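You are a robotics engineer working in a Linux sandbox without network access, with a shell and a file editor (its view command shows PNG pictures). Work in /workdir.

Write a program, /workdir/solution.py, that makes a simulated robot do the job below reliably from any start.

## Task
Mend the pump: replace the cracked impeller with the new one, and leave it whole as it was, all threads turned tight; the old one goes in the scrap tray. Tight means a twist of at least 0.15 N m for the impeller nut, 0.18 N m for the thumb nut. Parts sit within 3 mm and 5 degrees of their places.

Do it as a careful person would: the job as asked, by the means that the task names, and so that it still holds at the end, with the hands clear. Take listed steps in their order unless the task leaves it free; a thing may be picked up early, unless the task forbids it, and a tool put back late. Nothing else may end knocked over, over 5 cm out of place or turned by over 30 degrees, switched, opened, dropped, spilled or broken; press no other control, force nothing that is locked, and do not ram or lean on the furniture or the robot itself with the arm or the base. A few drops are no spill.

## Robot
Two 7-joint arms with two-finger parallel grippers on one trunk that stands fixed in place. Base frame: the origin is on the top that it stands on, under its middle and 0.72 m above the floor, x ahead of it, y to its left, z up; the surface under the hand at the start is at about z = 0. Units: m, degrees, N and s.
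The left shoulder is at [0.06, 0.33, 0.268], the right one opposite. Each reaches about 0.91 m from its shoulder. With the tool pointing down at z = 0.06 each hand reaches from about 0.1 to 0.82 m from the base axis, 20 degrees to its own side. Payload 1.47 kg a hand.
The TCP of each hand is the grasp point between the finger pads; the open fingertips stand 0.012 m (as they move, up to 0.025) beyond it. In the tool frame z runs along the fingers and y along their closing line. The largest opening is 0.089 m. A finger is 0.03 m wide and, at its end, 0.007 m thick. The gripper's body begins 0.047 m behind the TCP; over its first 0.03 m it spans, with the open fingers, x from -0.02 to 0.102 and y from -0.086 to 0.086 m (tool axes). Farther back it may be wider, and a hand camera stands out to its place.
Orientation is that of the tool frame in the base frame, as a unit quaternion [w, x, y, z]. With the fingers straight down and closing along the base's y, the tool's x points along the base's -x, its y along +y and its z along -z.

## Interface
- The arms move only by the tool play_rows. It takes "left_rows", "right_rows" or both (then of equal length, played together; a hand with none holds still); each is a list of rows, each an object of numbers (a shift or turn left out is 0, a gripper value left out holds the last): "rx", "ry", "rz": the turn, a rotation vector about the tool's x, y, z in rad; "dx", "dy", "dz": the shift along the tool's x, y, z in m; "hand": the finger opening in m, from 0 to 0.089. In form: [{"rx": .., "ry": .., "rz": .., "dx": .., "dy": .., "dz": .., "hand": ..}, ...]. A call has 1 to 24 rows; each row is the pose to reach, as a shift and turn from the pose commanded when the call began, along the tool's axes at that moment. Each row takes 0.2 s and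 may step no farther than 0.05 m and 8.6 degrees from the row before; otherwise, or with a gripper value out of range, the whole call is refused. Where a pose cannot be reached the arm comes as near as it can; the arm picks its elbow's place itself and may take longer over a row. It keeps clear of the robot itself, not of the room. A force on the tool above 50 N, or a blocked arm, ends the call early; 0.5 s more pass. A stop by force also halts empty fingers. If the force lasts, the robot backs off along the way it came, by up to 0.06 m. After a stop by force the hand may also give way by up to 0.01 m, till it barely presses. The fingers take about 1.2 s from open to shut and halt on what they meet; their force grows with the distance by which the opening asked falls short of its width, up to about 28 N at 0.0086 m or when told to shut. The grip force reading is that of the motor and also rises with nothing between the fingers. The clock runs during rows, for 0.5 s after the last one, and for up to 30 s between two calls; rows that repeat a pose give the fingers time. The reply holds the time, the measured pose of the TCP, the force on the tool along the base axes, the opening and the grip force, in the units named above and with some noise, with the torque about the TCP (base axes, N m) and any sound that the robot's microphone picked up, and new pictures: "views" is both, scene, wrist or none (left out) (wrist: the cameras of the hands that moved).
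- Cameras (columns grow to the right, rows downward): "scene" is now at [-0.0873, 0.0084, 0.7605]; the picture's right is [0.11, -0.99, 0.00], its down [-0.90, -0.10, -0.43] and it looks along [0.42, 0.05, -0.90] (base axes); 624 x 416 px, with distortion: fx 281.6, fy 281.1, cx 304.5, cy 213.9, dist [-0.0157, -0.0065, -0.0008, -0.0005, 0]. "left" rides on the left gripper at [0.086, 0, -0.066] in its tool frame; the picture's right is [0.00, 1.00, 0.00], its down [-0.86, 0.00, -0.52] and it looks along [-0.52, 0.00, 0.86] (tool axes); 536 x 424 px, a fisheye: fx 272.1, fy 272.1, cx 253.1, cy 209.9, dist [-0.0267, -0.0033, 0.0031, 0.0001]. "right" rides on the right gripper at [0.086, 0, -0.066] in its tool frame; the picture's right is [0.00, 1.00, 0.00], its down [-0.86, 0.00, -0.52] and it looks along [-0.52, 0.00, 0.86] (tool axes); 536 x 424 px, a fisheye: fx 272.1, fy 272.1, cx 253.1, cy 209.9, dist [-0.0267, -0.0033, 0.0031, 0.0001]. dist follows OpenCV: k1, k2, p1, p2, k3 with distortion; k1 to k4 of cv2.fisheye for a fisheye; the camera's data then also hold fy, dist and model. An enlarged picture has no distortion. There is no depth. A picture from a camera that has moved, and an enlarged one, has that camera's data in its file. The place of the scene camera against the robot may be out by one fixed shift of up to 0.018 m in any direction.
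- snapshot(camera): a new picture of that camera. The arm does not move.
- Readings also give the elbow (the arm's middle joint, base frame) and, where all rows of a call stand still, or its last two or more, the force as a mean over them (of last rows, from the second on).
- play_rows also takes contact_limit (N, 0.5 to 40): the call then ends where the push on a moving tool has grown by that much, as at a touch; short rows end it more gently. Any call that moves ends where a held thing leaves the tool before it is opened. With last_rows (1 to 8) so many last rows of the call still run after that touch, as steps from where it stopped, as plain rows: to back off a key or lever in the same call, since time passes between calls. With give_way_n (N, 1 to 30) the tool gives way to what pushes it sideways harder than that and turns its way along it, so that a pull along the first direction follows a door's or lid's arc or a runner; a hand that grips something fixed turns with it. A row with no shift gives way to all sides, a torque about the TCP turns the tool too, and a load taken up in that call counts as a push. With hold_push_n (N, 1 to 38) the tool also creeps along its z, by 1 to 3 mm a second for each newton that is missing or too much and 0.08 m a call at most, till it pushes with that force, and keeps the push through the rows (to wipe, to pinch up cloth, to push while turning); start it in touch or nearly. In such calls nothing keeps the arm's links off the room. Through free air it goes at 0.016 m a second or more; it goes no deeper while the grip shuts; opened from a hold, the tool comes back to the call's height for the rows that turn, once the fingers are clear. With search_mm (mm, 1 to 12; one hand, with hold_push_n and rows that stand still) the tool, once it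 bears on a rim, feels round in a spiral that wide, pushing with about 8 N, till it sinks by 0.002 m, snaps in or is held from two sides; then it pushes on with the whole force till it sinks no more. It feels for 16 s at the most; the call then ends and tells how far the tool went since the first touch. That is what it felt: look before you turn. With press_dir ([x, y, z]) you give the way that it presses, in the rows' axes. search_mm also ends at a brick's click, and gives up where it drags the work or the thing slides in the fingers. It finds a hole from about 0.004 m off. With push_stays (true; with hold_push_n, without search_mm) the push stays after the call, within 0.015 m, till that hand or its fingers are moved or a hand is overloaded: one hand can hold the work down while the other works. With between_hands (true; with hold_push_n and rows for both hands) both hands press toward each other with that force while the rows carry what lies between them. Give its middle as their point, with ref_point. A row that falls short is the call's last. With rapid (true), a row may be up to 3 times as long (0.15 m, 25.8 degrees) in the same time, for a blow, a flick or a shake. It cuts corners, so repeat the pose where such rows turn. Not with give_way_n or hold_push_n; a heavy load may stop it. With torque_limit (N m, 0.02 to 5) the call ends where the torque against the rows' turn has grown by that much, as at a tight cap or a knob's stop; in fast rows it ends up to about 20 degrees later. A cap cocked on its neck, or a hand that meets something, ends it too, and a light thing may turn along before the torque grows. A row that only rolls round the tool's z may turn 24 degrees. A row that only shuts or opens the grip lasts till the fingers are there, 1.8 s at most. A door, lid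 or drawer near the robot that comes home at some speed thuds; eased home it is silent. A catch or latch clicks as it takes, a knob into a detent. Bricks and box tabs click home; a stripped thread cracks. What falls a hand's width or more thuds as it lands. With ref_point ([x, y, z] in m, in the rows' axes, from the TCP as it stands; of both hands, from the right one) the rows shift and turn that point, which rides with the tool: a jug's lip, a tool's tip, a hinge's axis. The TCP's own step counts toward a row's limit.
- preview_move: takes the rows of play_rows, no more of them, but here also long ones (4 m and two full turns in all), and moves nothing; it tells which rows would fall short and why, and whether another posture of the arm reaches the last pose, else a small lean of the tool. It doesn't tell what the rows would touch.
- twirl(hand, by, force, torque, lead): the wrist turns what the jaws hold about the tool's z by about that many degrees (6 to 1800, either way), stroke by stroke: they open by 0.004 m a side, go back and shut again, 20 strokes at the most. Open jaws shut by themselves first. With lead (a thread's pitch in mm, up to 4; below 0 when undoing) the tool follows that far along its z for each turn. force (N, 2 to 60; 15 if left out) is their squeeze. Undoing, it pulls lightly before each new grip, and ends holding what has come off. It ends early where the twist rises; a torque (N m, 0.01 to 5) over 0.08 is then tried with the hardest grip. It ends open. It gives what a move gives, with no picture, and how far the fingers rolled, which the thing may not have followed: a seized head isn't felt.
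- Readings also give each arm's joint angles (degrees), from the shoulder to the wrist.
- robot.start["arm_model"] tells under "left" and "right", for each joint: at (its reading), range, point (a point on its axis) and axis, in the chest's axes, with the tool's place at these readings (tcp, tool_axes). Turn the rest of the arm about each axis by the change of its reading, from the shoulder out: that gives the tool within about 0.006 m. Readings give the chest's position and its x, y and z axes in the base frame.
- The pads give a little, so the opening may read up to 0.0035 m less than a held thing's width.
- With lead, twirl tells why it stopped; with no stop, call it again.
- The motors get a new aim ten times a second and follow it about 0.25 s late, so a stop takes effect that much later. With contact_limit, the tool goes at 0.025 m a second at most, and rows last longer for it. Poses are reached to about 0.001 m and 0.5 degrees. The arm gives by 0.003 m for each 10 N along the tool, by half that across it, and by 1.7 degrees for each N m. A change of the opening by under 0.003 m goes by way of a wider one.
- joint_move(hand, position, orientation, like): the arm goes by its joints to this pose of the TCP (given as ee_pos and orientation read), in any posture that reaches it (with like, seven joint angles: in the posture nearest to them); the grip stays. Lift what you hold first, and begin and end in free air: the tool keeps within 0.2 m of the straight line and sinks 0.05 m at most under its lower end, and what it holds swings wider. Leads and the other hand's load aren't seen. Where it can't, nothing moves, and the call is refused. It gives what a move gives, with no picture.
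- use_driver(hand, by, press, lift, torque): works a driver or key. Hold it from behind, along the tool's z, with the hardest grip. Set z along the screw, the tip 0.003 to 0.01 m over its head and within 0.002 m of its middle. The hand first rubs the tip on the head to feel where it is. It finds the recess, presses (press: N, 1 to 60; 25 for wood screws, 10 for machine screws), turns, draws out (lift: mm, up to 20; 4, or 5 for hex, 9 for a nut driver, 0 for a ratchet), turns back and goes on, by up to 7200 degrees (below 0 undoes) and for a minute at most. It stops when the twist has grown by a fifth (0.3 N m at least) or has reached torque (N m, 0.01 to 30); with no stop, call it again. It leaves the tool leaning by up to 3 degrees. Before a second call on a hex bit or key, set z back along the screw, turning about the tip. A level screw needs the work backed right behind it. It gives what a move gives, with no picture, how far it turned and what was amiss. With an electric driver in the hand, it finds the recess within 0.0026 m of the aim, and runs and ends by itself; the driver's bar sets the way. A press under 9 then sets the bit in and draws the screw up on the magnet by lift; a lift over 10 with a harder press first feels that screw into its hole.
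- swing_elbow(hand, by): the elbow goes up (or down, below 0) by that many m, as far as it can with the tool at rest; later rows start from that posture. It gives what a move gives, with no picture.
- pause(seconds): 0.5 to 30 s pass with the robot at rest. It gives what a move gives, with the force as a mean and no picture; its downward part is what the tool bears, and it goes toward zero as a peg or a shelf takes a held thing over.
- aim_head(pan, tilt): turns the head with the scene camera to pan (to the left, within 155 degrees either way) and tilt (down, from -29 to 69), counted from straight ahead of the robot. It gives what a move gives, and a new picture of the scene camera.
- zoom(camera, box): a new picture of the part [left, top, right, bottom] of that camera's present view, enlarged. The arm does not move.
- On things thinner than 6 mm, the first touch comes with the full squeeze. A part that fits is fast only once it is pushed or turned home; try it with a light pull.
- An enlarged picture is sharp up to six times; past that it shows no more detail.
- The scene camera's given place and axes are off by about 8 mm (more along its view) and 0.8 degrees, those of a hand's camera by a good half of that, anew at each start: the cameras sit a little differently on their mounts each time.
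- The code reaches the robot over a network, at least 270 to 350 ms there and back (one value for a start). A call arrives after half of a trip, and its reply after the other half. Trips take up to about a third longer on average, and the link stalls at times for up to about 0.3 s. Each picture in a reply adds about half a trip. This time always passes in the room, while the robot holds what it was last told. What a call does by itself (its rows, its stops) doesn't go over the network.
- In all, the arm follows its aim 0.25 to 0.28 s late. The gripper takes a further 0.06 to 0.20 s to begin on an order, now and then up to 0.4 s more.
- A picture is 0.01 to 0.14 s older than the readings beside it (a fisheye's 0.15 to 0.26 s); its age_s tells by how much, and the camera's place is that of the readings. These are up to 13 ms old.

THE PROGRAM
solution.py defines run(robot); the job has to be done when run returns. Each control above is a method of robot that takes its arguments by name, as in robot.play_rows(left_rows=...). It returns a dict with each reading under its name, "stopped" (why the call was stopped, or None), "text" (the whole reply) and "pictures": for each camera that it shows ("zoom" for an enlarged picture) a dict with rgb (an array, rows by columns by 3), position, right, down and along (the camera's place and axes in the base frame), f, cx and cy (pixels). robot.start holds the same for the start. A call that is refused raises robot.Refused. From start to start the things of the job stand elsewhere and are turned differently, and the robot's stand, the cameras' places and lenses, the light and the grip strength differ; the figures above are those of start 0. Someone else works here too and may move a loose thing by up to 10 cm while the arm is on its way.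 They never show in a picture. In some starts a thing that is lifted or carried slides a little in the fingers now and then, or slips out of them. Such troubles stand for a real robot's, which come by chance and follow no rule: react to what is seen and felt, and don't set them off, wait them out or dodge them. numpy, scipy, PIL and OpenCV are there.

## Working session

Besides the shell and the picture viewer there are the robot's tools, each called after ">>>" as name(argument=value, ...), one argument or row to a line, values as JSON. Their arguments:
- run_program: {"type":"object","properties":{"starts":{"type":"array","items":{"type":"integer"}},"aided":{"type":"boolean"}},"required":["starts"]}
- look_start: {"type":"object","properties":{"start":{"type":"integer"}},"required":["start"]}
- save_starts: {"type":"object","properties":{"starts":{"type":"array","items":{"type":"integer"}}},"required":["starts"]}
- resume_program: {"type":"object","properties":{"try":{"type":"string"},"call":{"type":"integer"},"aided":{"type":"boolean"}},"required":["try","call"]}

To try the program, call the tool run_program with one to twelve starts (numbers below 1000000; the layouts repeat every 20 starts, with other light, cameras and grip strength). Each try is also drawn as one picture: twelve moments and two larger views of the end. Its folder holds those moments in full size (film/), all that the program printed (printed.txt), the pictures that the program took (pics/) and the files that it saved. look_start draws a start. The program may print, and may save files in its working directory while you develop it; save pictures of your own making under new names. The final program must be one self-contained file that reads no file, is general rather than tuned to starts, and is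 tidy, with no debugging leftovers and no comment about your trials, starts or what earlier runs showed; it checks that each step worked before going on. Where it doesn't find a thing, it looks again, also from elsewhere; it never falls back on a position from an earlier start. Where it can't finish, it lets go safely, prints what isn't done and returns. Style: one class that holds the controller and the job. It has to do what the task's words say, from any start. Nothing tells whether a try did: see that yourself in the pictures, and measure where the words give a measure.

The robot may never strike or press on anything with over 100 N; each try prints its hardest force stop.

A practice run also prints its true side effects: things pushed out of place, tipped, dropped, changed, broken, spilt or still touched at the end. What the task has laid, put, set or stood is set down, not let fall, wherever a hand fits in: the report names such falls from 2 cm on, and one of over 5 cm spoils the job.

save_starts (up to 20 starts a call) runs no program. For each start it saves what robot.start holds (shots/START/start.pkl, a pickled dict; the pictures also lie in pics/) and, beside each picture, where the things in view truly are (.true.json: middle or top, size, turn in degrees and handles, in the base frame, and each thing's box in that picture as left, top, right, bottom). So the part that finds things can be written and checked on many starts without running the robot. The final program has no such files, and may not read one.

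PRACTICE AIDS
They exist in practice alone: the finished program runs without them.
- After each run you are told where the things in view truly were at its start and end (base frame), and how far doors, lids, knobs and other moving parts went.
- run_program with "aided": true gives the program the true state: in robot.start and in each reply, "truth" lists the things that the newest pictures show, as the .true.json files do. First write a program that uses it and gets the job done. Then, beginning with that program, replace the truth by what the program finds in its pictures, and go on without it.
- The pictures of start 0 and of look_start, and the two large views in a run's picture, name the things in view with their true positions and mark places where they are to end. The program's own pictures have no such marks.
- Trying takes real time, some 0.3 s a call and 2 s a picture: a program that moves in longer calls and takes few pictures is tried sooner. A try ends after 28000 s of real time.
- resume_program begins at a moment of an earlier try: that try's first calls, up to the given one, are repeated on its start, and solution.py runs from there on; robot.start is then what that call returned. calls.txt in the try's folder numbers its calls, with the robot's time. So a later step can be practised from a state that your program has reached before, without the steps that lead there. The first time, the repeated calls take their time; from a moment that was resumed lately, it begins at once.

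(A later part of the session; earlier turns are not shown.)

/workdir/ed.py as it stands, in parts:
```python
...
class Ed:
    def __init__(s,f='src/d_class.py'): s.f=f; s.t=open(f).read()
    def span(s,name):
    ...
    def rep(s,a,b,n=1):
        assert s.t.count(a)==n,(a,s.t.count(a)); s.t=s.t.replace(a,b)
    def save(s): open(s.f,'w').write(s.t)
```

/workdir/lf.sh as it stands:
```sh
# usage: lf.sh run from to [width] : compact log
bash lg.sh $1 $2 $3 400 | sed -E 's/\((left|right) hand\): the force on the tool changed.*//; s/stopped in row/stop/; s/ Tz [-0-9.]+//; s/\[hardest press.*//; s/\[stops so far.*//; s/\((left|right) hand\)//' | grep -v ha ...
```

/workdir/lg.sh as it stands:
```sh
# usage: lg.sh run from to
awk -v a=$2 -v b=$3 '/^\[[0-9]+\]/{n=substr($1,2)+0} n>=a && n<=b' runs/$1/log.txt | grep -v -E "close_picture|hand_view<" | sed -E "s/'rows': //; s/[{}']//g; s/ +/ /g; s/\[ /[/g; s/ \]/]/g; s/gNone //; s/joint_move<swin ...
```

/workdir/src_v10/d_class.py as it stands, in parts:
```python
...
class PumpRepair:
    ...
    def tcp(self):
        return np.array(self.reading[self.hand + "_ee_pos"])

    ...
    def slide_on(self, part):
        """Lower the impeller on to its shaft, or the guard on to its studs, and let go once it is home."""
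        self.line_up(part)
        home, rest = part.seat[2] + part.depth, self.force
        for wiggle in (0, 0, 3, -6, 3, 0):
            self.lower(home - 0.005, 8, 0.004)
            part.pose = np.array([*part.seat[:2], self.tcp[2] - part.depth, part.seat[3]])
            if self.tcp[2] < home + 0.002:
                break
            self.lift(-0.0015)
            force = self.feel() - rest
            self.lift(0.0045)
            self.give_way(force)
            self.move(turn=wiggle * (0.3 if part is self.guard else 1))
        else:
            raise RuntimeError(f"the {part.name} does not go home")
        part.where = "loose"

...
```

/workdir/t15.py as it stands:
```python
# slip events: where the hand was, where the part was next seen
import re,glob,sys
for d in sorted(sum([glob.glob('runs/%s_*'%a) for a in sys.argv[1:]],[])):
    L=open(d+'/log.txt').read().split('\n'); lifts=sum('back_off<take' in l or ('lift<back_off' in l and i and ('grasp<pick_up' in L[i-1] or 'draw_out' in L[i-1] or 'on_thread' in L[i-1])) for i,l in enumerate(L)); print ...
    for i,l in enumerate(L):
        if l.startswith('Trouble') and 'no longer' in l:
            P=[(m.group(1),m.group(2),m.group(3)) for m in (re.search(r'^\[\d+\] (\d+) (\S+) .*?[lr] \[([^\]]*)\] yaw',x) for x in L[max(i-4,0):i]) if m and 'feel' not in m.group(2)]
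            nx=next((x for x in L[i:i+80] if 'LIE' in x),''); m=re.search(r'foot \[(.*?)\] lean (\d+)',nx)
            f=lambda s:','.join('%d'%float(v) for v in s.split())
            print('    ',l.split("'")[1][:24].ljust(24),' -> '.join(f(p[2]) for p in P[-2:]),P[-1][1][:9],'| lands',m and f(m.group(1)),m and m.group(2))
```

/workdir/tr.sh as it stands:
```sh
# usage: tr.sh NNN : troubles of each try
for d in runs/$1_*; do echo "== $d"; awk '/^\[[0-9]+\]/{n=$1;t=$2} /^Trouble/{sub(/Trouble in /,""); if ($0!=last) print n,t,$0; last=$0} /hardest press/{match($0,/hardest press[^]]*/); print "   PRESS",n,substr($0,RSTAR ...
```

```bash
cd /workdir && sed -n '/^\[266\]/,/^\[480\]/p' runs/031_start533/log.txt | grep -E "LIE|Trouble|set_down|shut_on|FIT" | cut -c1-150 | head -70; bash lf.sh 031_start533 432 476 170
```

```text
   FIT 28 guard at [361.2  91.7   1.2] d [1.2 1.3 1.2] [54.7  0.8 -1.3] q 0.73
[269] 641 move<shut_on<grasp {'rows': '1 g0 [ 0.  0.  0. -0.]'} r [359.8  89.9  94. ] yaw 55 F [-0.3, 0.1, 0.3] Tz 0.0 gap 24.5  
Trouble in 'fit the guard': the guard is no longer between the fingers
   LIE 0 guard 5 foot [490.6  -9.2  87. ] lean 180 head 6 q 0.96 []
[287] 679 move<shut_on<rescue {'rows': '1 g0 [ 0.  0.  0. -0.]'} r [524.3 -35.8  68.6] yaw -128 F [-0.5, -0.5, -0.4] Tz -0.01 gap 6.3  
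[293] 696 move<set_down<lay_down {'contact_limit': 10, 'rows': '9 g0.0243 [ -0.1  -0.1 -35.   -0. ]'} r [495.9 -27.  102.6] yaw -43 F [-0.8, -0.5, -0.
[294] 698 move<lift<set_down {'rows': '4 g0.0243 [ 56.4   0.  -20.5  -0. ]'} r [495.1 -27.1 163.2] yaw -43 F [-0.5, -0.1, -0.3] Tz -0.01 gap 23.9 q [ 
[296] 703 move<back_off<set_down {'rows': '12 gNone [  0.   0.   0.  -0. -70.]'} r [496.5 -26.3 163.2] yaw -44 F [-0.4, -0.3, 0.4] Tz -0.01 gap 44.6 q
   LIE 1 guard 5 foot [ 595.7 -155.3   87.1] lean 180 head 80 q 0.96 []
[317] 746 move<shut_on<rescue {'rows': '1 g0 [ 0.  0.  0. -0.]'} r [ 572.  -119.1   68.9] yaw -147 F [-0.1, 1.7, 0.9] Tz -0.04 gap 5.9  
[323] 765 move<set_down<lay_down {'contact_limit': 10, 'rows': '8 g0.023899999999999998 [ -0.1  -0.  -35.   -0. ]'} r [485.2 -80.5  70.1] yaw -64 F [0
[324] 767 move<lift<set_down {'rows': '4 g0.023899999999999998 [ 56.4   0.  -20.5  -0. ]'} r [485.8 -81.4 131.1] yaw -64 F [0.6, -0.2, -0.5] Tz 0.02 g
[326] 772 move<back_off<set_down {'rows': '12 gNone [  0.   0.   0.  -0. -70.]'} r [485.  -80.2 159.6] yaw -63 F [0.1, 0.3, -0.4] Tz 0.02 gap 44.9 q [
   LIE 2 guard 5 foot [ 530.  -128.4   81.1] lean 150 head -47 q 0.92 []
[344] 809 move<shut_on<rescue {'rows': '1 g0 [ 0.  0.  0. -0.]'} r [ 506.9 -167.    66.9] yaw -47 F [0.3, -0.1, -0.3] Tz -0.01 gap 9.5  
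[350] 826 move<set_down<lay_down {'contact_limit': 10, 'rows': '8 g0.0272 [ -0.    0.1 -35.   -0. ]'} r [ 474.8 -149.3   61.4] yaw -39 F [-0.5, 0.4, 0
[351] 828 move<lift<set_down {'rows': '4 g0.0272 [ 56.4   0.  -20.5  -0. ]'} r [ 473.8 -150.2  121.2] yaw -39 F [0.1, -1.0, -0.6] Tz 0.02 gap 27.2 q [
[353] 833 move<back_off<set_down {'rows': '12 gNone [  0.   0.   0.  -0. -70.]'} r [ 475.5 -148.5  160. ] yaw -40 F [0.3, 0.1, 0.5] Tz -0.01 gap 45.3 
   LIE 3 guard 5 foot [ 591.8 -187.9   80.7] lean 149 head 137 q 0.92 []
[371] 867 move<shut_on<rescue {'rows': '1 g0 [ 0.  0.  0. -0.]'} r [ 551.6 -209.9   66.3] yaw 136 F [0.3, 0.2, 0.7] Tz -0.01 gap 8.5  
[379] 890 move<set_down<lay_down {'contact_limit': 10, 'rows': '9 g0.0259 [ -0.    0.1 -35.   -0. ]'} r [ 516.8 -186.8   63.1] yaw -46 F [-0.1, 0.6, -
[380] 892 move<lift<set_down {'rows': '4 g0.0259 [ 56.4   0.  -20.5  -0. ]'} r [ 516.9 -186.6  122.8] yaw -46 F [0.3, 0.3, 0.0] Tz 0.0 gap 25.8 q [ 38
[382] 898 move<back_off<set_down {'rows': '12 gNone [  0.   0.   0.  -0. -70.]'} r [ 516.8 -186.5  160.6] yaw -46 F [0.2, 0.2, 1.0] Tz 0.02 gap 45.2 q
   LIE 4 guard 5 foot [ 496.4 -217.5   44.9] lean 90 head -45 q 0.95 []
[398] 933 move<shut_on<rescue {'rows': '1 g0 [ 0.  0.  0. -0.]'} r [ 559.6 -279.1   61.6] yaw -45 F [0.4, 0.0, 0.6] Tz -0.04 gap 24.8  
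[404] 948 move<lift<set_down {'rows': '4 g0.0428 [ 56.4   0.  -20.5  -0. ]'} r [ 539.2 -270.7  163.7] yaw -53 F [0.3, 1.3, 0.0] Tz -0.01 gap 42.8 q [ 
[405] 951 move<back_off<set_down {'rows': '12 gNone [  0.   0.   0.  -0. -70.]'} r [ 540.2 -270.1  162.9] yaw -53 F [0.6, 0.6, -0.5] Tz 0.0 gap 42.8 q
Trouble in 'fit the guard': the guard does not stand where a hand can get at it
   LIE 5 guard 5 foot [ 546.1 -279.2    0.3] lean 0 head 79 q 0.96 []
   FIT 29 guard at [ 545.2 -279.6    0.2] d [-0.8 -0.4  0.2] [-137.3   -0.5    0.7] q 0.71
[422] 988 move<shut_on<grasp {'rows': '1 g0 [ 0.  0.  0. -0.]'} r [ 545.6 -279.    94.3] yaw -137 F [0.2, -0.2, 0.5] Tz 0.02 gap 24.1  
   FIT 30 guard at [185.5 151.8 179. ] d [-4.2  0.9 -1.3] [87.8 -1.4  2.7] q 0.35
Trouble in 'fit the guard': the guard does not go home
[465] 1050 move<lift<set_down {'rows': '4 g0.0427 [  0.   0. -60.  -0.]'} r [361.1  89.8 166.3] yaw 55 F [0.1, 0.0, 0.4] Tz 0.01 gap 42.8  
   FIT 31 guard at [361.8  92.    1.4] d [1.8 2.  1.4] [53.3  1.  -0.9] q 0.72
   FIT 32 guard at [361.9  91.9   1.2] d [1.3 1.3 1.2] [53.3  1.  -1. ] q 0.72
[472] 1061 move<shut_on<grasp {'rows': '1 g0 [ 0.  0.  0. -0.]'} r [360.9  90.5  93.8] yaw 53 F [-0.3, -1.1, 0.0] Tz -0.01 gap 24.4  
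   FIT 33 guard at [189.  150.5 179.9] d [-0.5 -0.2  0.2] [90.   0.2  1.2] q 0.59
[432] 1004 give_way<slide_on 1 [0.9 0.1 0. -0.] r [191.2 151. 197.8] yaw 92 F [2.3,4.9,-2.2] gap 24.1 
[433] 1005 lift<lower CL: 8,9 [0. 0. 35.1 -0.] r [190.9 151.5 193.3] yaw 92 F [0.1,2.3,-0.9] gap 24.1 stop 4 
[434] 1006 lift<slide_on 1 [0. 0. 1.5 -0.] r [190.6 151.3 193.1] yaw 92 F [1.7,3.9,-0.6] gap 24.1 
[435] 1008 feel<slide_on<install r [190.6 151.3 193.1] yaw 92 F [1.0,5.0,-0.3] gap 24.1 
[436] 1009 lift<slide_on 1 [0. 0. -4.5 -0.] r [190.8 151.2 195.8] yaw 92 F [1.1,5.9,-1.8] gap 24.1 
[437] 1010 give_way<slide_on 1 [0.8 0.1 0. -0.] r [190.9 151.1 196.1] yaw 92 F [1.3,6.5,-2.9] gap 24.1 
[438] 1011 lift<lower CL: 8,9 [0. 0. 34.3 -0.] r [190.4 151.5 191.7] yaw 92 F [0.1,1.8,-1.0] gap 24.7 stop 4 
[439] 1012 lift<slide_on 1 [0. 0. 1.5 -0.] r [190.4 151.4 191.2] yaw 92 F [0.1,2.2,0.6] gap 24.7 
[440] 1014 feel<slide_on<install r [190.2 151.2 190.8] yaw 92 F [-0.8,3.2,-0.5] gap 24.7 
[441] 1015 lift<slide_on 1 [0. 0. -4.5 -0.] r [190.6 151.3 194.2] yaw 92 F [0.7,4.3,-1.6] gap 24.7 
[442] 1016 give_way<slide_on 1 [0.5 -0.2 0. -0.] r [190.6 151.3 194.2] yaw 92 F [1.6,4.0,-2.5] gap 24.7 
[443] 1017 slide_on<install 1 [0. 0. 0. 0.9] r [191. 151.3 194.4] yaw 92 F [3.3,5.2,-2.1] gap 24.7 
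[444] 1018 lift<lower CL: 8,9 [0. 0. 32.7 -0.] r [191.6 151.7 192.7] yaw 93 F [0.5,1.8,-1.3] gap 24.7 stop 4 
[445] 1020 lift<slide_on 1 [0. 0. 1.5 -0.] r [191.4 151.7 192.7] yaw 93 F [1.2,2.6,-0.5] gap 24.7 
[446] 1021 feel<slide_on<install r [191.3 151.7 192.7] yaw 93 F [2.1,2.8,0.5] gap 24.7 
[447] 1022 lift<slide_on 1 [0. 0. -4.5 -0.] r [191. 151.3 194.1] yaw 93 F [1.8,4.4,-3.0] gap 24.7 
[448] 1023 give_way<slide_on 1 [0.4 0.3 0. -0.] r [191. 151.3 194.2] yaw 93 F [2.4,3.7,-2.4] gap 24.7 
[449] 1024 slide_on<install 1 [0. 0. 0. -1.8] r [190.2 151.3 194.5] yaw 91 F [-0.1,0.7,-1.6] gap 24.7 
[450] 1026 lift<lower CL: 8,9 [0. 0. 33.7 -0.] r [190.3 150.6 179.6] yaw 91 F [-0.4,0.6,0.3] gap 24.7 stop 7 
[451] 1027 lift<slide_on 1 [0. 0. 1.5 -0.] r [190.3 150.7 179.6] yaw 91 F [-1.5,-3.8,3.4] gap 24.7 
[452] 1029 feel<slide_on<install r [190.3 150.7 179.6] yaw 91 F [-0.4,-4.2,4.0] gap 24.7 
[453] 1030 lift<slide_on 1 [0. 0. -4.5 -0.] r [190.4 150.6 182.2] yaw 91 F [-0.6,-1.1,-1.4] gap 24.7 
[454] 1031 give_way<slide_on 1 [-0.6 -0.1 0. -0.] r [190.2 150.5 183.] yaw 91 F [-0.8,-0.5,-0.3] gap 24.7 
[455] 1032 slide_on<install 1 [0. 0. 0. 0.9] r [190.3 150.5 182.8] yaw 92 F [0.4,-0.9,-0.1] gap 24.7 
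[456] 1033 lift<lower CL: 8,6 [0. 0. 20.6 -0.] r [190.1 150.5 179.5] yaw 92 F [0.1,-0.3,1.0] gap 24.7 stop 4 
[457] 1034 lift<slide_on 1 [0. 0. 1.5 -0.] r [190.1 150.5 179.5] yaw 92 F [-0.8,-0.4,2.7] gap 24.7 
[458] 1036 feel<slide_on<install r [190.1 150.6 179.5] yaw 92 F [-1.1,-0.7,2.1] gap 24.7 
[459] 1037 lift<slide_on 1 [0. 0. -4.5 -0.] r [190.3 149.6 182.1] yaw 92 F [-0.6,-0.9,-1.1] gap 24.7 
[460] 1038 give_way<slide_on 1 [-0.1 -0.2 0. -0.] r [190.3 149.6 182.4] yaw 92 F [-0.5,-0.4,-2.6] gap 24.7 
Trouble in fit the guard: the guard does not go home
[461] 1040 lift<back_off 5 [0. 0. -90. -0.] r [190.1 149.4 272.5] yaw 92 F [0.0,0.0,-0.6] gap 24.7 
[462] 1042 JM<travel r [359.5 89.7 254.6] yaw 55 F [-0.4,-1.0,-0.6] gap 24.7 q [48 7 6 103 -1 68 0] 
[463] 1044 JM<travel r [360.1 89.9 183.8] yaw 55 F [-0.2,0.2,-0.8] gap 24.7 q [53 11 1 110 0 58 0] 
[464] 1048 lift<lower CL: 4,22 [0. 0. 152. -0.] r [360.1 90.1 106.8] yaw 55 F [0.2,-0.8,0.0] gap 24.7 stop 13 
[465] 1050 lift<set_down 4 g0.0427 [0. 0. -60. -0.] r [361.1 89.8 166.3] yaw 55 F [0.1,0.0,0.4] gap 42.8 
 FIT 31 guard at [361.8 92. 1.4] d [1.8 2. 1.4] [53.3 1. -0.9] q 0.72
[468] 1054 JM<travel r [360.7 90.2 153.5] yaw 53 F [-0.7,-0.1,-0.6] gap 70.1 q [52 13 2 113 0 53 1] 
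 FIT 32 guard at [361.9 91.9 1.2] d [1.3 1.3 1.2] [53.3 1. -1.] q 0.72
[470] 1056 grasp<pick_up 2 g0.04 [0. 0.1 0. -0.] r [360.7 90.1 153.6] yaw 53 F [0.9,-1.0,0.5] gap 39.9 
[471] 1060 lift<lower CL: 5,12 [0. 0. 60. -0.] r [361. 90.6 94.] yaw 53 F [0.1,-0.5,0.4] gap 39.9 
[472] 1061 shut_on<grasp 1 g0 [0. 0. 0. -0.] r [360.9 90.5 93.8] yaw 53 F [-0.3,-1.1,0.0] gap 24.4 
[473] 1063 lift<back_off 5 [0. 0. -90. -0.] r [360.7 90.1 182.7] yaw 53 F [-0.9,-0.2,-1.9] gap 24.4 
[474] 1065 JM<travel r [361.1 90.5 253.8] yaw 53 F [-0.2,-0.2,0.0] gap 24.4 q [50 8 3 102 0 68 1] 
[475] 1066 JM<travel r [189.5 150.7 273.7] yaw 90 F [0.1,0.6,-1.1] gap 24.4 q [71 3 3 104 0 71 -15] 
 TRUE in hand []
 FIT 33 guard at [189. 150.5 179.9] d [-0.5 -0.2 0.2] [90. 0.2 1.2] q 0.59
```

>>> run_program(
  starts=[600,601,602,603,604,605,606,607,608,609,610,611],
)

```text
start 600: the program ran to its end; ended at 862 s after 353 calls; force stops 0; side effects: none; picture: runs/032_start600/film.png
truly, at the start (base frame, m): new impeller middle [0.121, -0.054, 0.015], turned 145.0 degrees; impeller guard middle [0.17, 0.113, 0.117], turned -135.0 degrees; impeller nut middle [0.17, 0.113, 0.12], turned -135.0 degrees; thumb nut middle [0.214, 0.158, 0.149], turned -135.0 degrees; thumb nut middle [0.125, 0.069, 0.149], turned -135.0 degrees; cracked impeller middle [0.168, 0.111, 0.095], turned -135.0 degrees; pump scrap top [0.449, 0.371, 0.004], turned -135.0 degrees; scrap tray middle [0.449, 0.371, 0.015], turned -135.0 degrees; leaflet middle [0.497, 0.053, 0.133], turned -139.0 degrees
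truly, at the end (base frame, m): new impeller middle [0.168, 0.111, 0.095], turned -133.0 degrees; impeller guard middle [0.17, 0.114, 0.116], turned -135.0 degrees; impeller nut middle [0.17, 0.113, 0.12], turned 84.0 degrees; thumb nut middle [0.214, 0.158, 0.149], turned 86.0 degrees; thumb nut middle [0.125, 0.069, 0.149], turned 93.0 degrees; cracked impeller middle [0.46, 0.372, 0.019], turned 6.0 degrees; pump scrap top [0.449, 0.371, 0.004], turned -135.0 degrees
The pump is mended. troubles 0

start 601: the program ran to its end; ended at 1236 s after 564 calls; force stops 0; side effects: none; picture: runs/032_start601/film.png
truly, at the start (base frame, m): new impeller middle [0.204, -0.136, 0.015], turned -175.0 degrees; impeller guard middle [0.17, 0.113, 0.117], turned -135.0 degrees; impeller nut middle [0.17, 0.113, 0.12], turned -135.0 degrees; thumb nut middle [0.214, 0.158, 0.149], turned -135.0 degrees; thumb nut middle [0.125, 0.069, 0.149], turned -135.0 degrees; cracked impeller middle [0.168, 0.111, 0.095], turned -135.0 degrees; pump scrap top [0.449, 0.371, 0.004], turned -135.0 degrees; leaflet middle [0.559, 0.14, 0.133], turned -145.0 degrees
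truly, at the end (base frame, m): new impeller middle [0.169, 0.116, 0.095], turned 104.0 degrees; impeller guard middle [0.17, 0.114, 0.116], turned -135.0 degrees; impeller nut middle [0.17, 0.113, 0.12], turned -53.0 degrees; thumb nut middle [0.214, 0.158, 0.149], turned -82.0 degrees; thumb nut middle [0.125, 0.069, 0.149], turned 40.0 degrees; cracked impeller middle [0.457, 0.367, 0.019], turned 5.0 degrees; pump scrap top [0.449, 0.371, 0.004], turned -135.0 degrees
The pump is mended. troubles 6

start 602: the program ran to its end; ended at 1092 s after 478 calls; force stops 0; side effects: none; picture: runs/032_start602/film.png
truly, at the start (base frame, m): new impeller middle [0.246, -0.156, 0.015], turned 35.0 degrees; impeller guard middle [0.24, 0.113, 0.117], turned -135.0 degrees; impeller nut middle [0.24, 0.113, 0.12], turned -135.0 degrees; thumb nut middle [0.285, 0.158, 0.149], turned -135.0 degrees; thumb nut middle [0.196, 0.069, 0.149], turned -135.0 degrees; cracked impeller middle [0.239, 0.111, 0.095], turned -135.0 degrees; pump scrap top [0.52, 0.371, 0.004], turned -135.0 degrees; leaflet middle [0.659, 0.143, 0.133], turned -133.0 degrees
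truly, at the end (base frame, m): new impeller middle [0.24, 0.116, 0.095], turned 104.0 degrees; impeller guard middle [0.241, 0.113, 0.116], turned -135.0 degrees; impeller nut middle [0.24, 0.113, 0.12], turned 87.0 degrees; thumb nut middle [0.285, 0.158, 0.149], turned 102.0 degrees; thumb nut middle [0.196, 0.069, 0.149], turned -124.0 degrees; cracked impeller middle [0.523, 0.371, 0.019], turned 5.0 degrees; pump scrap top [0.52, 0.371, 0.004], turned -135.0 degrees
The pump is mended. troubles 3

start 603: the program ran to its end; ended at 878 s after 342 calls; force stops 0; side effects: none; picture: runs/032_start603/film.png
truly, at the start (base frame, m): new impeller middle [0.245, -0.116, 0.015], turned -5.0 degrees; impeller guard middle [0.276, 0.148, 0.117], turned -135.0 degrees; impeller nut middle [0.276, 0.148, 0.12], turned -135.0 degrees; thumb nut middle [0.32, 0.193, 0.149], turned -135.0 degrees; thumb nut middle [0.231, 0.104, 0.149], turned -135.0 degrees; cracked impeller middle [0.274, 0.147, 0.095], turned -135.0 degrees; pump scrap top [0.555, 0.407, 0.004], turned -135.0 degrees; scrap tray middle [0.555, 0.407, 0.015], turned -135.0 degrees; leaflet middle [0.64, 0.053, 0.133], turned -118.0 degrees
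truly, at the end (base frame, m): new impeller middle [0.279, 0.148, 0.095], turned -15.0 degrees; impeller guard middle [0.276, 0.149, 0.116], turned -135.0 degrees; impeller nut middle [0.276, 0.148, 0.12], turned 94.0 degrees; thumb nut middle [0.32, 0.193, 0.149], turned 91.0 degrees; thumb nut middle [0.231, 0.104, 0.149], turned 85.0 degrees; cracked impeller middle [0.548, 0.403, 0.019], turned -171.0 degrees; pump scrap top [0.555, 0.407, 0.004], turned -135.0 degrees
The pump is mended. troubles 0

start 604: the program ran to its end; ended at 1080 s after 452 calls; force stops 0; side effects: none; picture: runs/032_start604/film.png
truly, at the start (base frame, m): new impeller middle [0.19, -0.071, 0.015], turned -165.0 degrees; impeller guard middle [0.24, 0.184, 0.117], turned -135.0 degrees; impeller nut middle [0.24, 0.184, 0.12], turned -135.0 degrees; thumb nut middle [0.285, 0.228, 0.149], turned -135.0 degrees; thumb nut middle [0.196, 0.139, 0.149], turned -135.0 degrees; cracked impeller middle [0.239, 0.182, 0.095], turned -135.0 degrees; pump scrap top [0.52, 0.442, 0.004], turned -135.0 degrees; scrap tray middle [0.52, 0.442, 0.015], turned -135.0 degrees; leaflet middle [0.591, 0.145, 0.133], turned -137.0 degrees
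truly, at the end (base frame, m): new impeller middle [0.239, 0.182, 0.095], turned -134.0 degrees; impeller guard middle [0.241, 0.184, 0.116], turned -134.0 degrees; impeller nut middle [0.24, 0.184, 0.12], turned 135.0 degrees; thumb nut middle [0.285, 0.228, 0.149], turned 94.0 degrees; thumb nut middle [0.196, 0.139, 0.149], turned 60.0 degrees; cracked impeller middle [0.521, 0.445, 0.019], turned -46.0 degrees; pump scrap top [0.52, 0.442, 0.004], turned -135.0 degrees
The pump is mended. troubles 2

start 605: the program ran to its end; ended at 896 s after 362 calls; force stops 0; side effects: none; picture: runs/032_start605/film.png
truly, at the start (base frame, m): new impeller middle [0.195, -0.09, 0.015], turned 141.0 degrees; impeller guard middle [0.24, 0.113, 0.117], turned -135.0 degrees; impeller nut middle [0.24, 0.113, 0.12], turned -135.0 degrees; thumb nut middle [0.285, 0.158, 0.149], turned -135.0 degrees; thumb nut middle [0.196, 0.069, 0.149], turned -135.0 degrees; cracked impeller middle [0.239, 0.111, 0.095], turned -135.0 degrees; pump scrap top [0.52, 0.371, 0.004], turned -135.0 degrees; scrap tray middle [0.52, 0.371, 0.015], turned -135.0 degrees; leaflet middle [0.636, 0.131, 0.133], turned -152.0 degrees
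truly, at the end (base frame, m): new impeller middle [0.238, 0.112, 0.095], turned -135.0 degrees; impeller guard middle [0.24, 0.114, 0.116], turned -135.0 degrees; impeller nut middle [0.24, 0.113, 0.12], turned 86.0 degrees; thumb nut middle [0.285, 0.158, 0.149], turned 98.0 degrees; thumb nut middle [0.196, 0.069, 0.149], turned -170.0 degrees; cracked impeller middle [0.525, 0.374, 0.019], turned 6.0 degrees; pump scrap top [0.52, 0.371, 0.004], turned -135.0 degrees
The pump is mended. troubles 1

start 606: the program ran to its end; ended at 881 s after 352 calls; force stops 0; side effects: none; picture: runs/032_start606/film.png
truly, at the start (base frame, m): new impeller middle [0.069, 0.087, 0.015], turned -98.0 degrees; impeller guard middle [0.24, 0.113, 0.117], turned -135.0 degrees; impeller nut middle [0.24, 0.113, 0.12], turned -135.0 degrees; thumb nut middle [0.285, 0.158, 0.149], turned -135.0 degrees; thumb nut middle [0.196, 0.069, 0.149], turned -135.0 degrees; cracked impeller middle [0.239, 0.111, 0.095], turned -135.0 degrees; pump scrap top [0.52, 0.371, 0.004], turned -135.0 degrees; scrap tray middle [0.52, 0.371, 0.015], turned -135.0 degrees; leaflet middle [0.674, 0.162, 0.133], turned -128.0 degrees
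truly, at the end (base frame, m): new impeller middle [0.239, 0.112, 0.095], turned -135.0 degrees; impeller guard middle [0.241, 0.113, 0.116], turned -135.0 degrees; impeller nut middle [0.24, 0.113, 0.12], turned 90.0 degrees; thumb nut middle [0.285, 0.158, 0.149], turned 93.0 degrees; thumb nut middle [0.196, 0.069, 0.149], turned 84.0 degrees; cracked impeller middle [0.521, 0.367, 0.019], turned 4.0 degrees; pump scrap top [0.52, 0.371, 0.004], turned -135.0 degrees
The pump is mended. troubles 0

start 607: the program ran to its end; ended at 889 s after 352 calls; force stops 0; side effects: none; picture: runs/032_start607/film.png
truly, at the start (base frame, m): new impeller middle [0.22, -0.13, 0.015], turned -46.0 degrees; impeller guard middle [0.205, 0.148, 0.117], turned -135.0 degrees; impeller nut middle [0.205, 0.148, 0.12], turned -135.0 degrees; thumb nut middle [0.25, 0.193, 0.149], turned -135.0 degrees; thumb nut middle [0.161, 0.104, 0.149], turned -135.0 degrees; cracked impeller middle [0.203, 0.147, 0.095], turned -135.0 degrees; pump scrap top [0.484, 0.407, 0.004], turned -135.0 degrees; scrap tray middle [0.484, 0.407, 0.015], turned -135.0 degrees; leaflet middle [0.564, 0.222, 0.133], turned -133.0 degrees
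truly, at the end (base frame, m): new impeller middle [0.208, 0.147, 0.095], turned -15.0 degrees; impeller guard middle [0.205, 0.149, 0.116], turned -135.0 degrees; impeller nut middle [0.205, 0.148, 0.12], turned 87.0 degrees; thumb nut middle [0.25, 0.193, 0.149], turned -63.0 degrees; thumb nut middle [0.161, 0.104, 0.149], turned 84.0 degrees; cracked impeller middle [0.48, 0.408, 0.019], turned 51.0 degrees; pump scrap top [0.484, 0.407, 0.004], turned -135.0 degrees
The pump is mended. troubles 0

start 608: the program ran to its end; ended at 860 s after 343 calls; force stops 0; side effects: none; picture: runs/032_start608/film.png
truly, at the start (base frame, m): new impeller middle [0.174, -0.038, 0.015], turned 56.0 degrees; impeller guard middle [0.205, 0.148, 0.117], turned -135.0 degrees; impeller nut middle [0.205, 0.148, 0.12], turned -135.0 degrees; thumb nut middle [0.25, 0.193, 0.149], turned -135.0 degrees; thumb nut middle [0.161, 0.104, 0.149], turned -135.0 degrees; cracked impeller middle [0.203, 0.147, 0.095], turned -135.0 degrees; pump scrap top [0.484, 0.407, 0.004], turned -135.0 degrees; scrap tray middle [0.484, 0.407, 0.015], turned -135.0 degrees; leaflet middle [0.553, 0.152, 0.133], turned -135.0 degrees
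truly, at the end (base frame, m): new impeller middle [0.207, 0.148, 0.095], turned -14.0 degrees; impeller guard middle [0.205, 0.149, 0.116], turned -135.0 degrees; impeller nut middle [0.205, 0.148, 0.12], turned 81.0 degrees; thumb nut middle [0.25, 0.193, 0.149], turned -148.0 degrees; thumb nut middle [0.161, 0.104, 0.149], turned -60.0 degrees; cracked impeller middle [0.485, 0.418, 0.019], turned 12.0 degrees; pump scrap top [0.484, 0.407, 0.004], turned -135.0 degrees
The pump is mended. troubles 0

start 609: the program ran to its end; ended at 841 s after 340 calls; force stops 0; side effects: none; picture: runs/032_start609/film.png
truly, at the start (base frame, m): new impeller middle [0.107, 0.09, 0.015], turned -131.0 degrees; impeller guard middle [0.24, 0.184, 0.117], turned -135.0 degrees; impeller nut middle [0.24, 0.184, 0.12], turned -135.0 degrees; thumb nut middle [0.285, 0.228, 0.149], turned -135.0 degrees; thumb nut middle [0.196, 0.139, 0.149], turned -135.0 degrees; cracked impeller middle [0.239, 0.182, 0.095], turned -135.0 degrees; pump scrap top [0.52, 0.442, 0.004], turned -135.0 degrees; leaflet middle [0.553, 0.093, 0.133], turned -134.0 degrees; scrap tray middle [0.52, 0.442, 0.015], turned -135.0 degrees
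truly, at the end (base frame, m): new impeller middle [0.239, 0.182, 0.095], turned -135.0 degrees; impeller guard middle [0.241, 0.183, 0.116], turned -135.0 degrees; impeller nut middle [0.24, 0.184, 0.12], turned 95.0 degrees; thumb nut middle [0.285, 0.228, 0.149], turned 98.0 degrees; thumb nut middle [0.196, 0.139, 0.149], turned 82.0 degrees; cracked impeller middle [0.52, 0.444, 0.019], turned -166.0 degrees; pump scrap top [0.52, 0.442, 0.004], turned -135.0 degrees
The pump is mended. troubles 0

start 610: the program ran to its end; ended at 913 s after 375 calls; force stops 0; side effects: none; picture: runs/032_start610/film.png
truly, at the start (base frame, m): new impeller middle [0.214, -0.057, 0.015], turned -42.0 degrees; impeller guard middle [0.24, 0.2, 0.117], turned -90.0 degrees; impeller nut middle [0.24, 0.2, 0.12], turned -90.0 degrees; thumb nut middle [0.24, 0.263, 0.149], turned -90.0 degrees; thumb nut middle [0.24, 0.137, 0.149], turned -90.0 degrees; cracked impeller middle [0.24, 0.197, 0.095], turned -90.0 degrees; pump scrap top [0.255, 0.58, 0.004], turned -90.0 degrees; leaflet middle [0.502, 0.398, 0.133], turned -78.0 degrees; scrap tray middle [0.255, 0.58, 0.015], turned -90.0 degrees
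truly, at the end (base frame, m): new impeller middle [0.24, 0.198, 0.095], turned -90.0 degrees; impeller guard middle [0.241, 0.2, 0.116], turned -90.0 degrees; impeller nut middle [0.24, 0.2, 0.12], turned 140.0 degrees; thumb nut middle [0.24, 0.263, 0.149], turned 129.0 degrees; thumb nut middle [0.24, 0.137, 0.149], turned -131.0 degrees; cracked impeller middle [0.251, 0.573, 0.019], turned 52.0 degrees; pump scrap top [0.255, 0.58, 0.004], turned -90.0 degrees
The pump is mended. troubles 1

start 611: the program ran to its end; ended at 911 s after 367 calls; force stops 0; side effects: none; picture: runs/032_start611/film.png
truly, at the start (base frame, m): new impeller middle [0.211, -0.122, 0.015], turned 101.0 degrees; impeller guard middle [0.24, 0.113, 0.117], turned -135.0 degrees; impeller nut middle [0.24, 0.113, 0.12], turned -135.0 degrees; thumb nut middle [0.285, 0.158, 0.149], turned -135.0 degrees; thumb nut middle [0.196, 0.069, 0.149], turned -135.0 degrees; cracked impeller middle [0.239, 0.111, 0.095], turned -135.0 degrees; pump scrap top [0.52, 0.371, 0.004], turned -135.0 degrees; leaflet middle [0.604, 0.15, 0.133], turned -142.0 degrees
truly, at the end (base frame, m): new impeller middle [0.24, 0.116, 0.095], turned 106.0 degrees; impeller guard middle [0.241, 0.113, 0.116], turned -135.0 degrees; impeller nut middle [0.24, 0.113, 0.12], turned 91.0 degrees; thumb nut middle [0.285, 0.158, 0.149], turned -97.0 degrees; thumb nut middle [0.196, 0.069, 0.149], turned 96.0 degrees; cracked impeller middle [0.519, 0.366, 0.019], turned 4.0 degrees; pump scrap top [0.52, 0.371, 0.004], turned -135.0 degrees
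The pump is mended. troubles 1
```

```bash
cd /workdir; bash tr.sh 032 | grep -B1 "^\[" | grep -v "^--"; python3 t15.py 032 | grep -v lifts
```

```text
== runs/032_start601
[64] 150 'take off the near thumb nut': the near thumb nut is no longer between the fingers
[151] 335 'take off the far thumb nut': the far thumb nut is no longer between the fingers
[359] 777 'fit the impeller nut': the impeller nut is no longer between the fingers
[459] 965 'fit the guard': the guard does not go home
== runs/032_start602
[111] 260 'take off the far thumb nut': the far thumb nut is no longer between the fingers
[297] 683 'fit the near thumb nut': the near thumb nut is no longer between the fingers
[331] 746 'fit the near thumb nut': the fingers met something on their way to the near thumb nut
== runs/032_start604
[189] 458 'put the cracked impeller in the scrap tray': the cracked impeller is no longer between the fingers
== runs/032_start605
[127] 302 'take off the guard': the guard is no longer between the fingers
== runs/032_start610
[167] 406 'take off the impeller nut': the impeller nut is no longer between the fingers
== runs/032_start611
[223] 535 'fit the impeller nut': the impeller nut did not meet its thread
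     take off the near thumb  159,-50,166 -> 160,-49,125 joint_mov | lands 140,-79,13 90
     take off the far thumb n 320,209,166 -> 319,209,116 joint_mov | lands 291,266,19 179
     take off the far thumb n 380,-169,98 -> 379,-170,97 move<lay_ | lands 400,-190,19 179
     take off the far thumb n 373,-131,161 -> 373,-131,161 joint_mov | lands 361,-106,13 91
     fit the impeller nut     238,-49,168 -> 211,42,195 joint_mov | lands 223,-4,0 1
     take off the far thumb n 359,158,187 -> 399,149,118 joint_mov | lands 361,-23,0 0
     fit the near thumb nut   179,-49,117 -> 179,-48,117 joint_mov | lands 82,7,0 0
     put the cracked impeller 240,182,153 -> 241,182,225 move<lift | lands 240,182,80 0
     put the cracked impeller 240,183,153 -> 241,181,224 move<lift | lands 240,182,80 0
     take off the guard       340,-150,183 -> 340,-150,111 move<lift | lands 327,-137,0 0
     take off the impeller nu 380,69,117 -> 380,70,118 move<lift | lands 353,51,0 0
```

```bash
cd /workdir && cat > t38.py <<'E'
import re,glob,collections
for d in sorted(sum([glob.glob('runs/%s_*'%a) for a in ('017','022','023','024','028','031','032')],[])):
    L=open(d+'/log.txt').read().split('\n'); cur=None; seqs=[]
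    for i,l in enumerate(L):
        if l.startswith('STEP'): step=l[9:22]
        if 'line_up<slide_on' in l: cur=[step,[],next(x for x in L[i::-1] if 'FIT' in x).split(' d ')[1]]; seqs.append(cur)
        if cur and "'contact_limit': 8" in l:
            z=float(re.search(r"[lr] \[([^\]]*)\] yaw",l).group(1).split()[2]); cur[1].append(round(z-(167 if 'guard' in cur[0] else 124),1))
    for s in seqs:
        if len(s[1])>1: print(d[5:],*s)
E
python3 t38.py; bash lf.sh 032_start611 216 232 150;  bash lf.sh 032_start602 322 345 150
```

```text
017_start17 the new impel [14.1, 16.1, 14.2, 18.9, 3.0, 5.0] [2.  0.4 1.9] [-14.8  -1.   -1.2] q 0.56
022_start203 the guard cal [18.3, -1.9] [-1.1 -0.2  1. ] [45.2  0.3  0. ] q 0.52
022_start208 the guard cal [19.4, 0.7] [-0.  -0.3 -0.8] [44.8  0.1 -0.4] q 0.69
023_start312 the guard cal [5.7, 5.6, 5.9, 5.7, 5.5, 5.5] [0.3 1.9 0.8] [44.6  0.9  0.1] q 0.68
024_start401 the new impel [2.9, 3.1, 2.7, 3.0, 2.9, 2.7] [-1.4 -0.1 -2.5] [-14.    0.2   1.8] q 0.60
024_start403 the guard cal [19.6, 0.2] [-0.1 -1.3 -0.8] [45.1  0.3  0.1] q 0.69
024_start404 the guard cal [6.1, 6.1, 6.2, 6.2, 6.1, 5.9] [-2.7 -0.8 -1.9] [44.7 -1.1  2.6] q 0.35
024_start405 the guard cal [18.4, -0.3] [-0.3  0.7  0.3] [44.5  1.1  0.2] q 0.64
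024_start411 the guard cal [19.3, 0.5] [-0.2  1.2 -0.5] [45.2  1.1 -0.1] q 0.63
028_start416 the guard cal [18.9, 0.2] [-0.5  1.4 -0.2] [44.6  0.8  0.2] q 0.61
031_start533 the guard cal [27.1, 26.3, 24.7, 25.7, 12.6, 12.5] [-4.2  0.9 -1.3] [87.8 -1.4  2.7] q 0.35
032_start601 the guard cal [4.6, 4.5, 4.5, 4.5, 4.5, 4.6] [-1.4 -1.7 -1.7] [44.5 -1.1  1.7] q 0.38
032_start604 the guard cal [2.1, 2.1, 2.0, 1.9] [-0.5 -0.3 -1.4] [44.6  0.8  0.2] q 0.66
[216] 520 shut_on<grasp 1 g0 [0. 0. 0. -0.] r [237.5 -30.4 28.] yaw -61 F [0.4,-0.1,0.2] gap 23.9 
[217] 522 lift<back_off 5 [0. 0. -90. -0.] r [238. -29.2 119.8] yaw -61 F [-0.1,0.3,-0.2] gap 23.9 
[218] 523 JM<travel r [238.1 -30. 188.1] yaw -60 F [0.1,0.0,-0.4] gap 23.9 q [56 -20 3 144 1 56 118] 
[219] 530 JM<travel r [239.7 112.5 208.3] yaw -142 F [-0.2,-0.6,-0.3] gap 23.9 q [68 2 0 117 0 60 -149] 
 TRUE in hand []
 FIT 26 cap nut at [238.6 111.5 186.9] d [-1.1 -1. 6.6] [45. -2.1 2.7] q 0.79
[221] 532 line_up<start_thread 3 [-0.8 0. 45. -0.] r [241. 113.6 162.7] yaw -142 F [0.4,0.7,-0.5] gap 23.9 
[222] 533 start_thread<screw_on 1 [0. 0. 0. 0.] r [241. 113.7 162.8] yaw -142 F [-0.1,0.0,0.4] gap 23.9 
[223] 535 lift<lower CL: 6,9 [0. 0. 26. -0.] r [241. 113.6 138.1] yaw -142 F [2.7,1.7,0.5] gap 23.9 
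Trouble in fit the impeller nut: the impeller nut did not meet its thread
[224] 537 lift<back_off 4 [0. 0. -70. -0.] r [240.6 112.3 207.2] yaw -142 F [0.4,0.5,-0.4] gap 23.9 
[225] 540 JM<travel r [240.1 -90.2 147.4] yaw 143 F [-0.3,0.1,0.8] gap 23.9 q [52 -27 0 157 0 50 -89] 
[226] 541 JM<travel r [240.1 -90. 117.7] yaw 143 F [-0.5,-0.1,0.1] gap 23.9 q [53 -23 0 159 0 43 -90] 
[227] 545 lift<lower CL: 4,18 [0. 0. 86. -0.] r [239.7 -89.4 30.6] yaw 143 F [-0.2,0.5,-0.4] gap 23.9 
[228] 547 lift<lower CL: 4,9 [0. 0. 17. -0.] r [240. -89.7 25.1] yaw 143 F [-0.2,-0.6,0.8] gap 23.9 stop 6 
[229] 549 lift<set_down 4 g0.0419 [0. 0. -60. -0.] r [238.9 -90. 86.1] yaw 143 F [-0.4,0.5,-0.1] gap 42.3 
 FIT 27 cap nut at [239.7 -90.5 -1.2] d [-0.3 -0.5 -1.2] [-29.8 1.9 2.8] q 0.81
[232] 553 JM<travel r [239.7 -90.7 110.3] yaw 143 F [-0.8,0.1,0.5] gap 70.2 q [52 -22 0 160 0 41 -90] 

[322] 719 JM<travel r [304.4 -39.1 420.1] yaw 50 F [-0.8,0.1,0.6] gap 69.8 q [52 -16 -2 101 0 94 0] 
[323] 722 joint_raise_arms<use r [239.9 -115.2 985.1] yaw -65 F [-0.4,-0.7,0.0] gap 69.8 q [49 2 2 6 -2 82 0] 
[324] 725 JM<use l [304.6 38.9 420.] yaw -50 F [-0.4,-0.4,0.5] gap 70.4 q [48 -16 1 101 0 94 0] 
[325] 728 joint_raise_arms<use l [239.7 115.6 985.5] yaw 38 F [-0.2,0.0,-0.4] gap 70.4 q [46 1 6 7 -2 81 0] 
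[326] 731 JM<use r [303.8 -39. 420.] yaw 50 F [0.1,-0.2,0.3] gap 69.8 q [49 -16 0 102 0 94 0] 
[327] 733 JM<travel r [265.8 3.9 326.6] yaw 50 F [0.1,0.4,-0.1] gap 69.8 q [56 -16 1 117 0 79 7] 
[328] 735 JM<travel r [156.9 3. 165.6] yaw 50 F [-0.5,0.4,0.3] gap 69.8 q [72 -19 1 147 0 52 23] 
[329] 737 JM<travel r [156.9 3.1 154.6] yaw -4 F [-0.3,0.9,-0.6] gap 69.8 q [70 -18 2 148 1 49 76] 
[330] 741 reach_for<rescue CL: 10,6 g0.045 [-61. 0. 0. -0. -28.] r [95.4 7. 155.2] yaw -4 F [-0.5,0.6,0.3] gap 44.4 q [75 -13 -6 145 29 60 55] 
[331] 746 lift<lower CL: 5,22 [58.3 0. 109.7 -0.] r [96.7 7.2 53.5] yaw -4 F [-0.1,0.8,-0.1] gap 44.4 q [75 1 -4 148 40 44 41] stop 20 
Trouble in fit the near thumb nut: the fingers met something on their way to the near thumb nut
[332] 748 lift<back_off 6 [-50. 0. -94. -0.] r [95.3 6.9 160.3] yaw -4 F [0.2,0.1,0.3] gap 44.4 q [72 -13 -4 144 29 61 55] 
[333] 750 back_off<attempt 5 [53.9 0. -28.7 -0. 28.] r [156.7 2.4 159.7] yaw -4 F [0.3,0.4,-0.4] gap 44.4 q [66 -18 6 147 3 50 75] 
[336] 755 JM<travel r [97.6 -12.1 144.8] yaw -54 F [-1.0,0.1,0.7] gap 69.6 q [79 -22 3 153 1 48 135] 
[338] 757 JM<travel r [100.3 -1.3 150.2] yaw -29 F [0.6,0.3,-1.4] gap 69.6 q [82 -21 0 151 0 49 111] 
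[339] 759 JM<travel r [103.4 6.5 149.6] yaw -8 F [-0.1,0.0,-0.3] gap 69.6 q [85 -19 -2 150 0 49 91] 
[340] 760 JM<travel r [106.6 15.5 119.9] yaw 16 F [-0.4,0.6,0.3] gap 69.6 q [81 -13 0 150 0 42 65] 
[342] 762 JM<travel r [100.2 29. 119.5] yaw 41 F [-0.2,-1.0,0.8] gap 69.6 q [83 -10 0 148 0 42 42] 
[343] 764 JM<travel r [93.4 39.5 120.] yaw 62 F [0.4,0.6,-0.1] gap 69.6 q [85 -8 0 146 0 43 23] 
[344] 765 JM<travel r [85.6 53.5 110.4] yaw 86 F [-0.4,-0.1,-0.6] gap 69.6 q [87 -5 -1 144 0 41 0] 
```

```bash
cd /workdir && python3 - <<'E'
from ed import Ed
e=Ed('src/d_class.py')
e.rep("        for wiggle in (0, 0, 3, -6, 3, 0):\n","        for tries, wiggle in enumerate((0, 0, 3, -6, 3, 0)):\n")
e.rep("""            if self.tcp[2] < home + 0.002:
""","""            # A part that keeps stopping a little early may just sit low in the fingers; the camera will tell.
            if self.tcp[2] < home + (0.008 if tries else 0.002):
""")
e.save()
E
bash build.sh
```

```text
1680 solution.py
```

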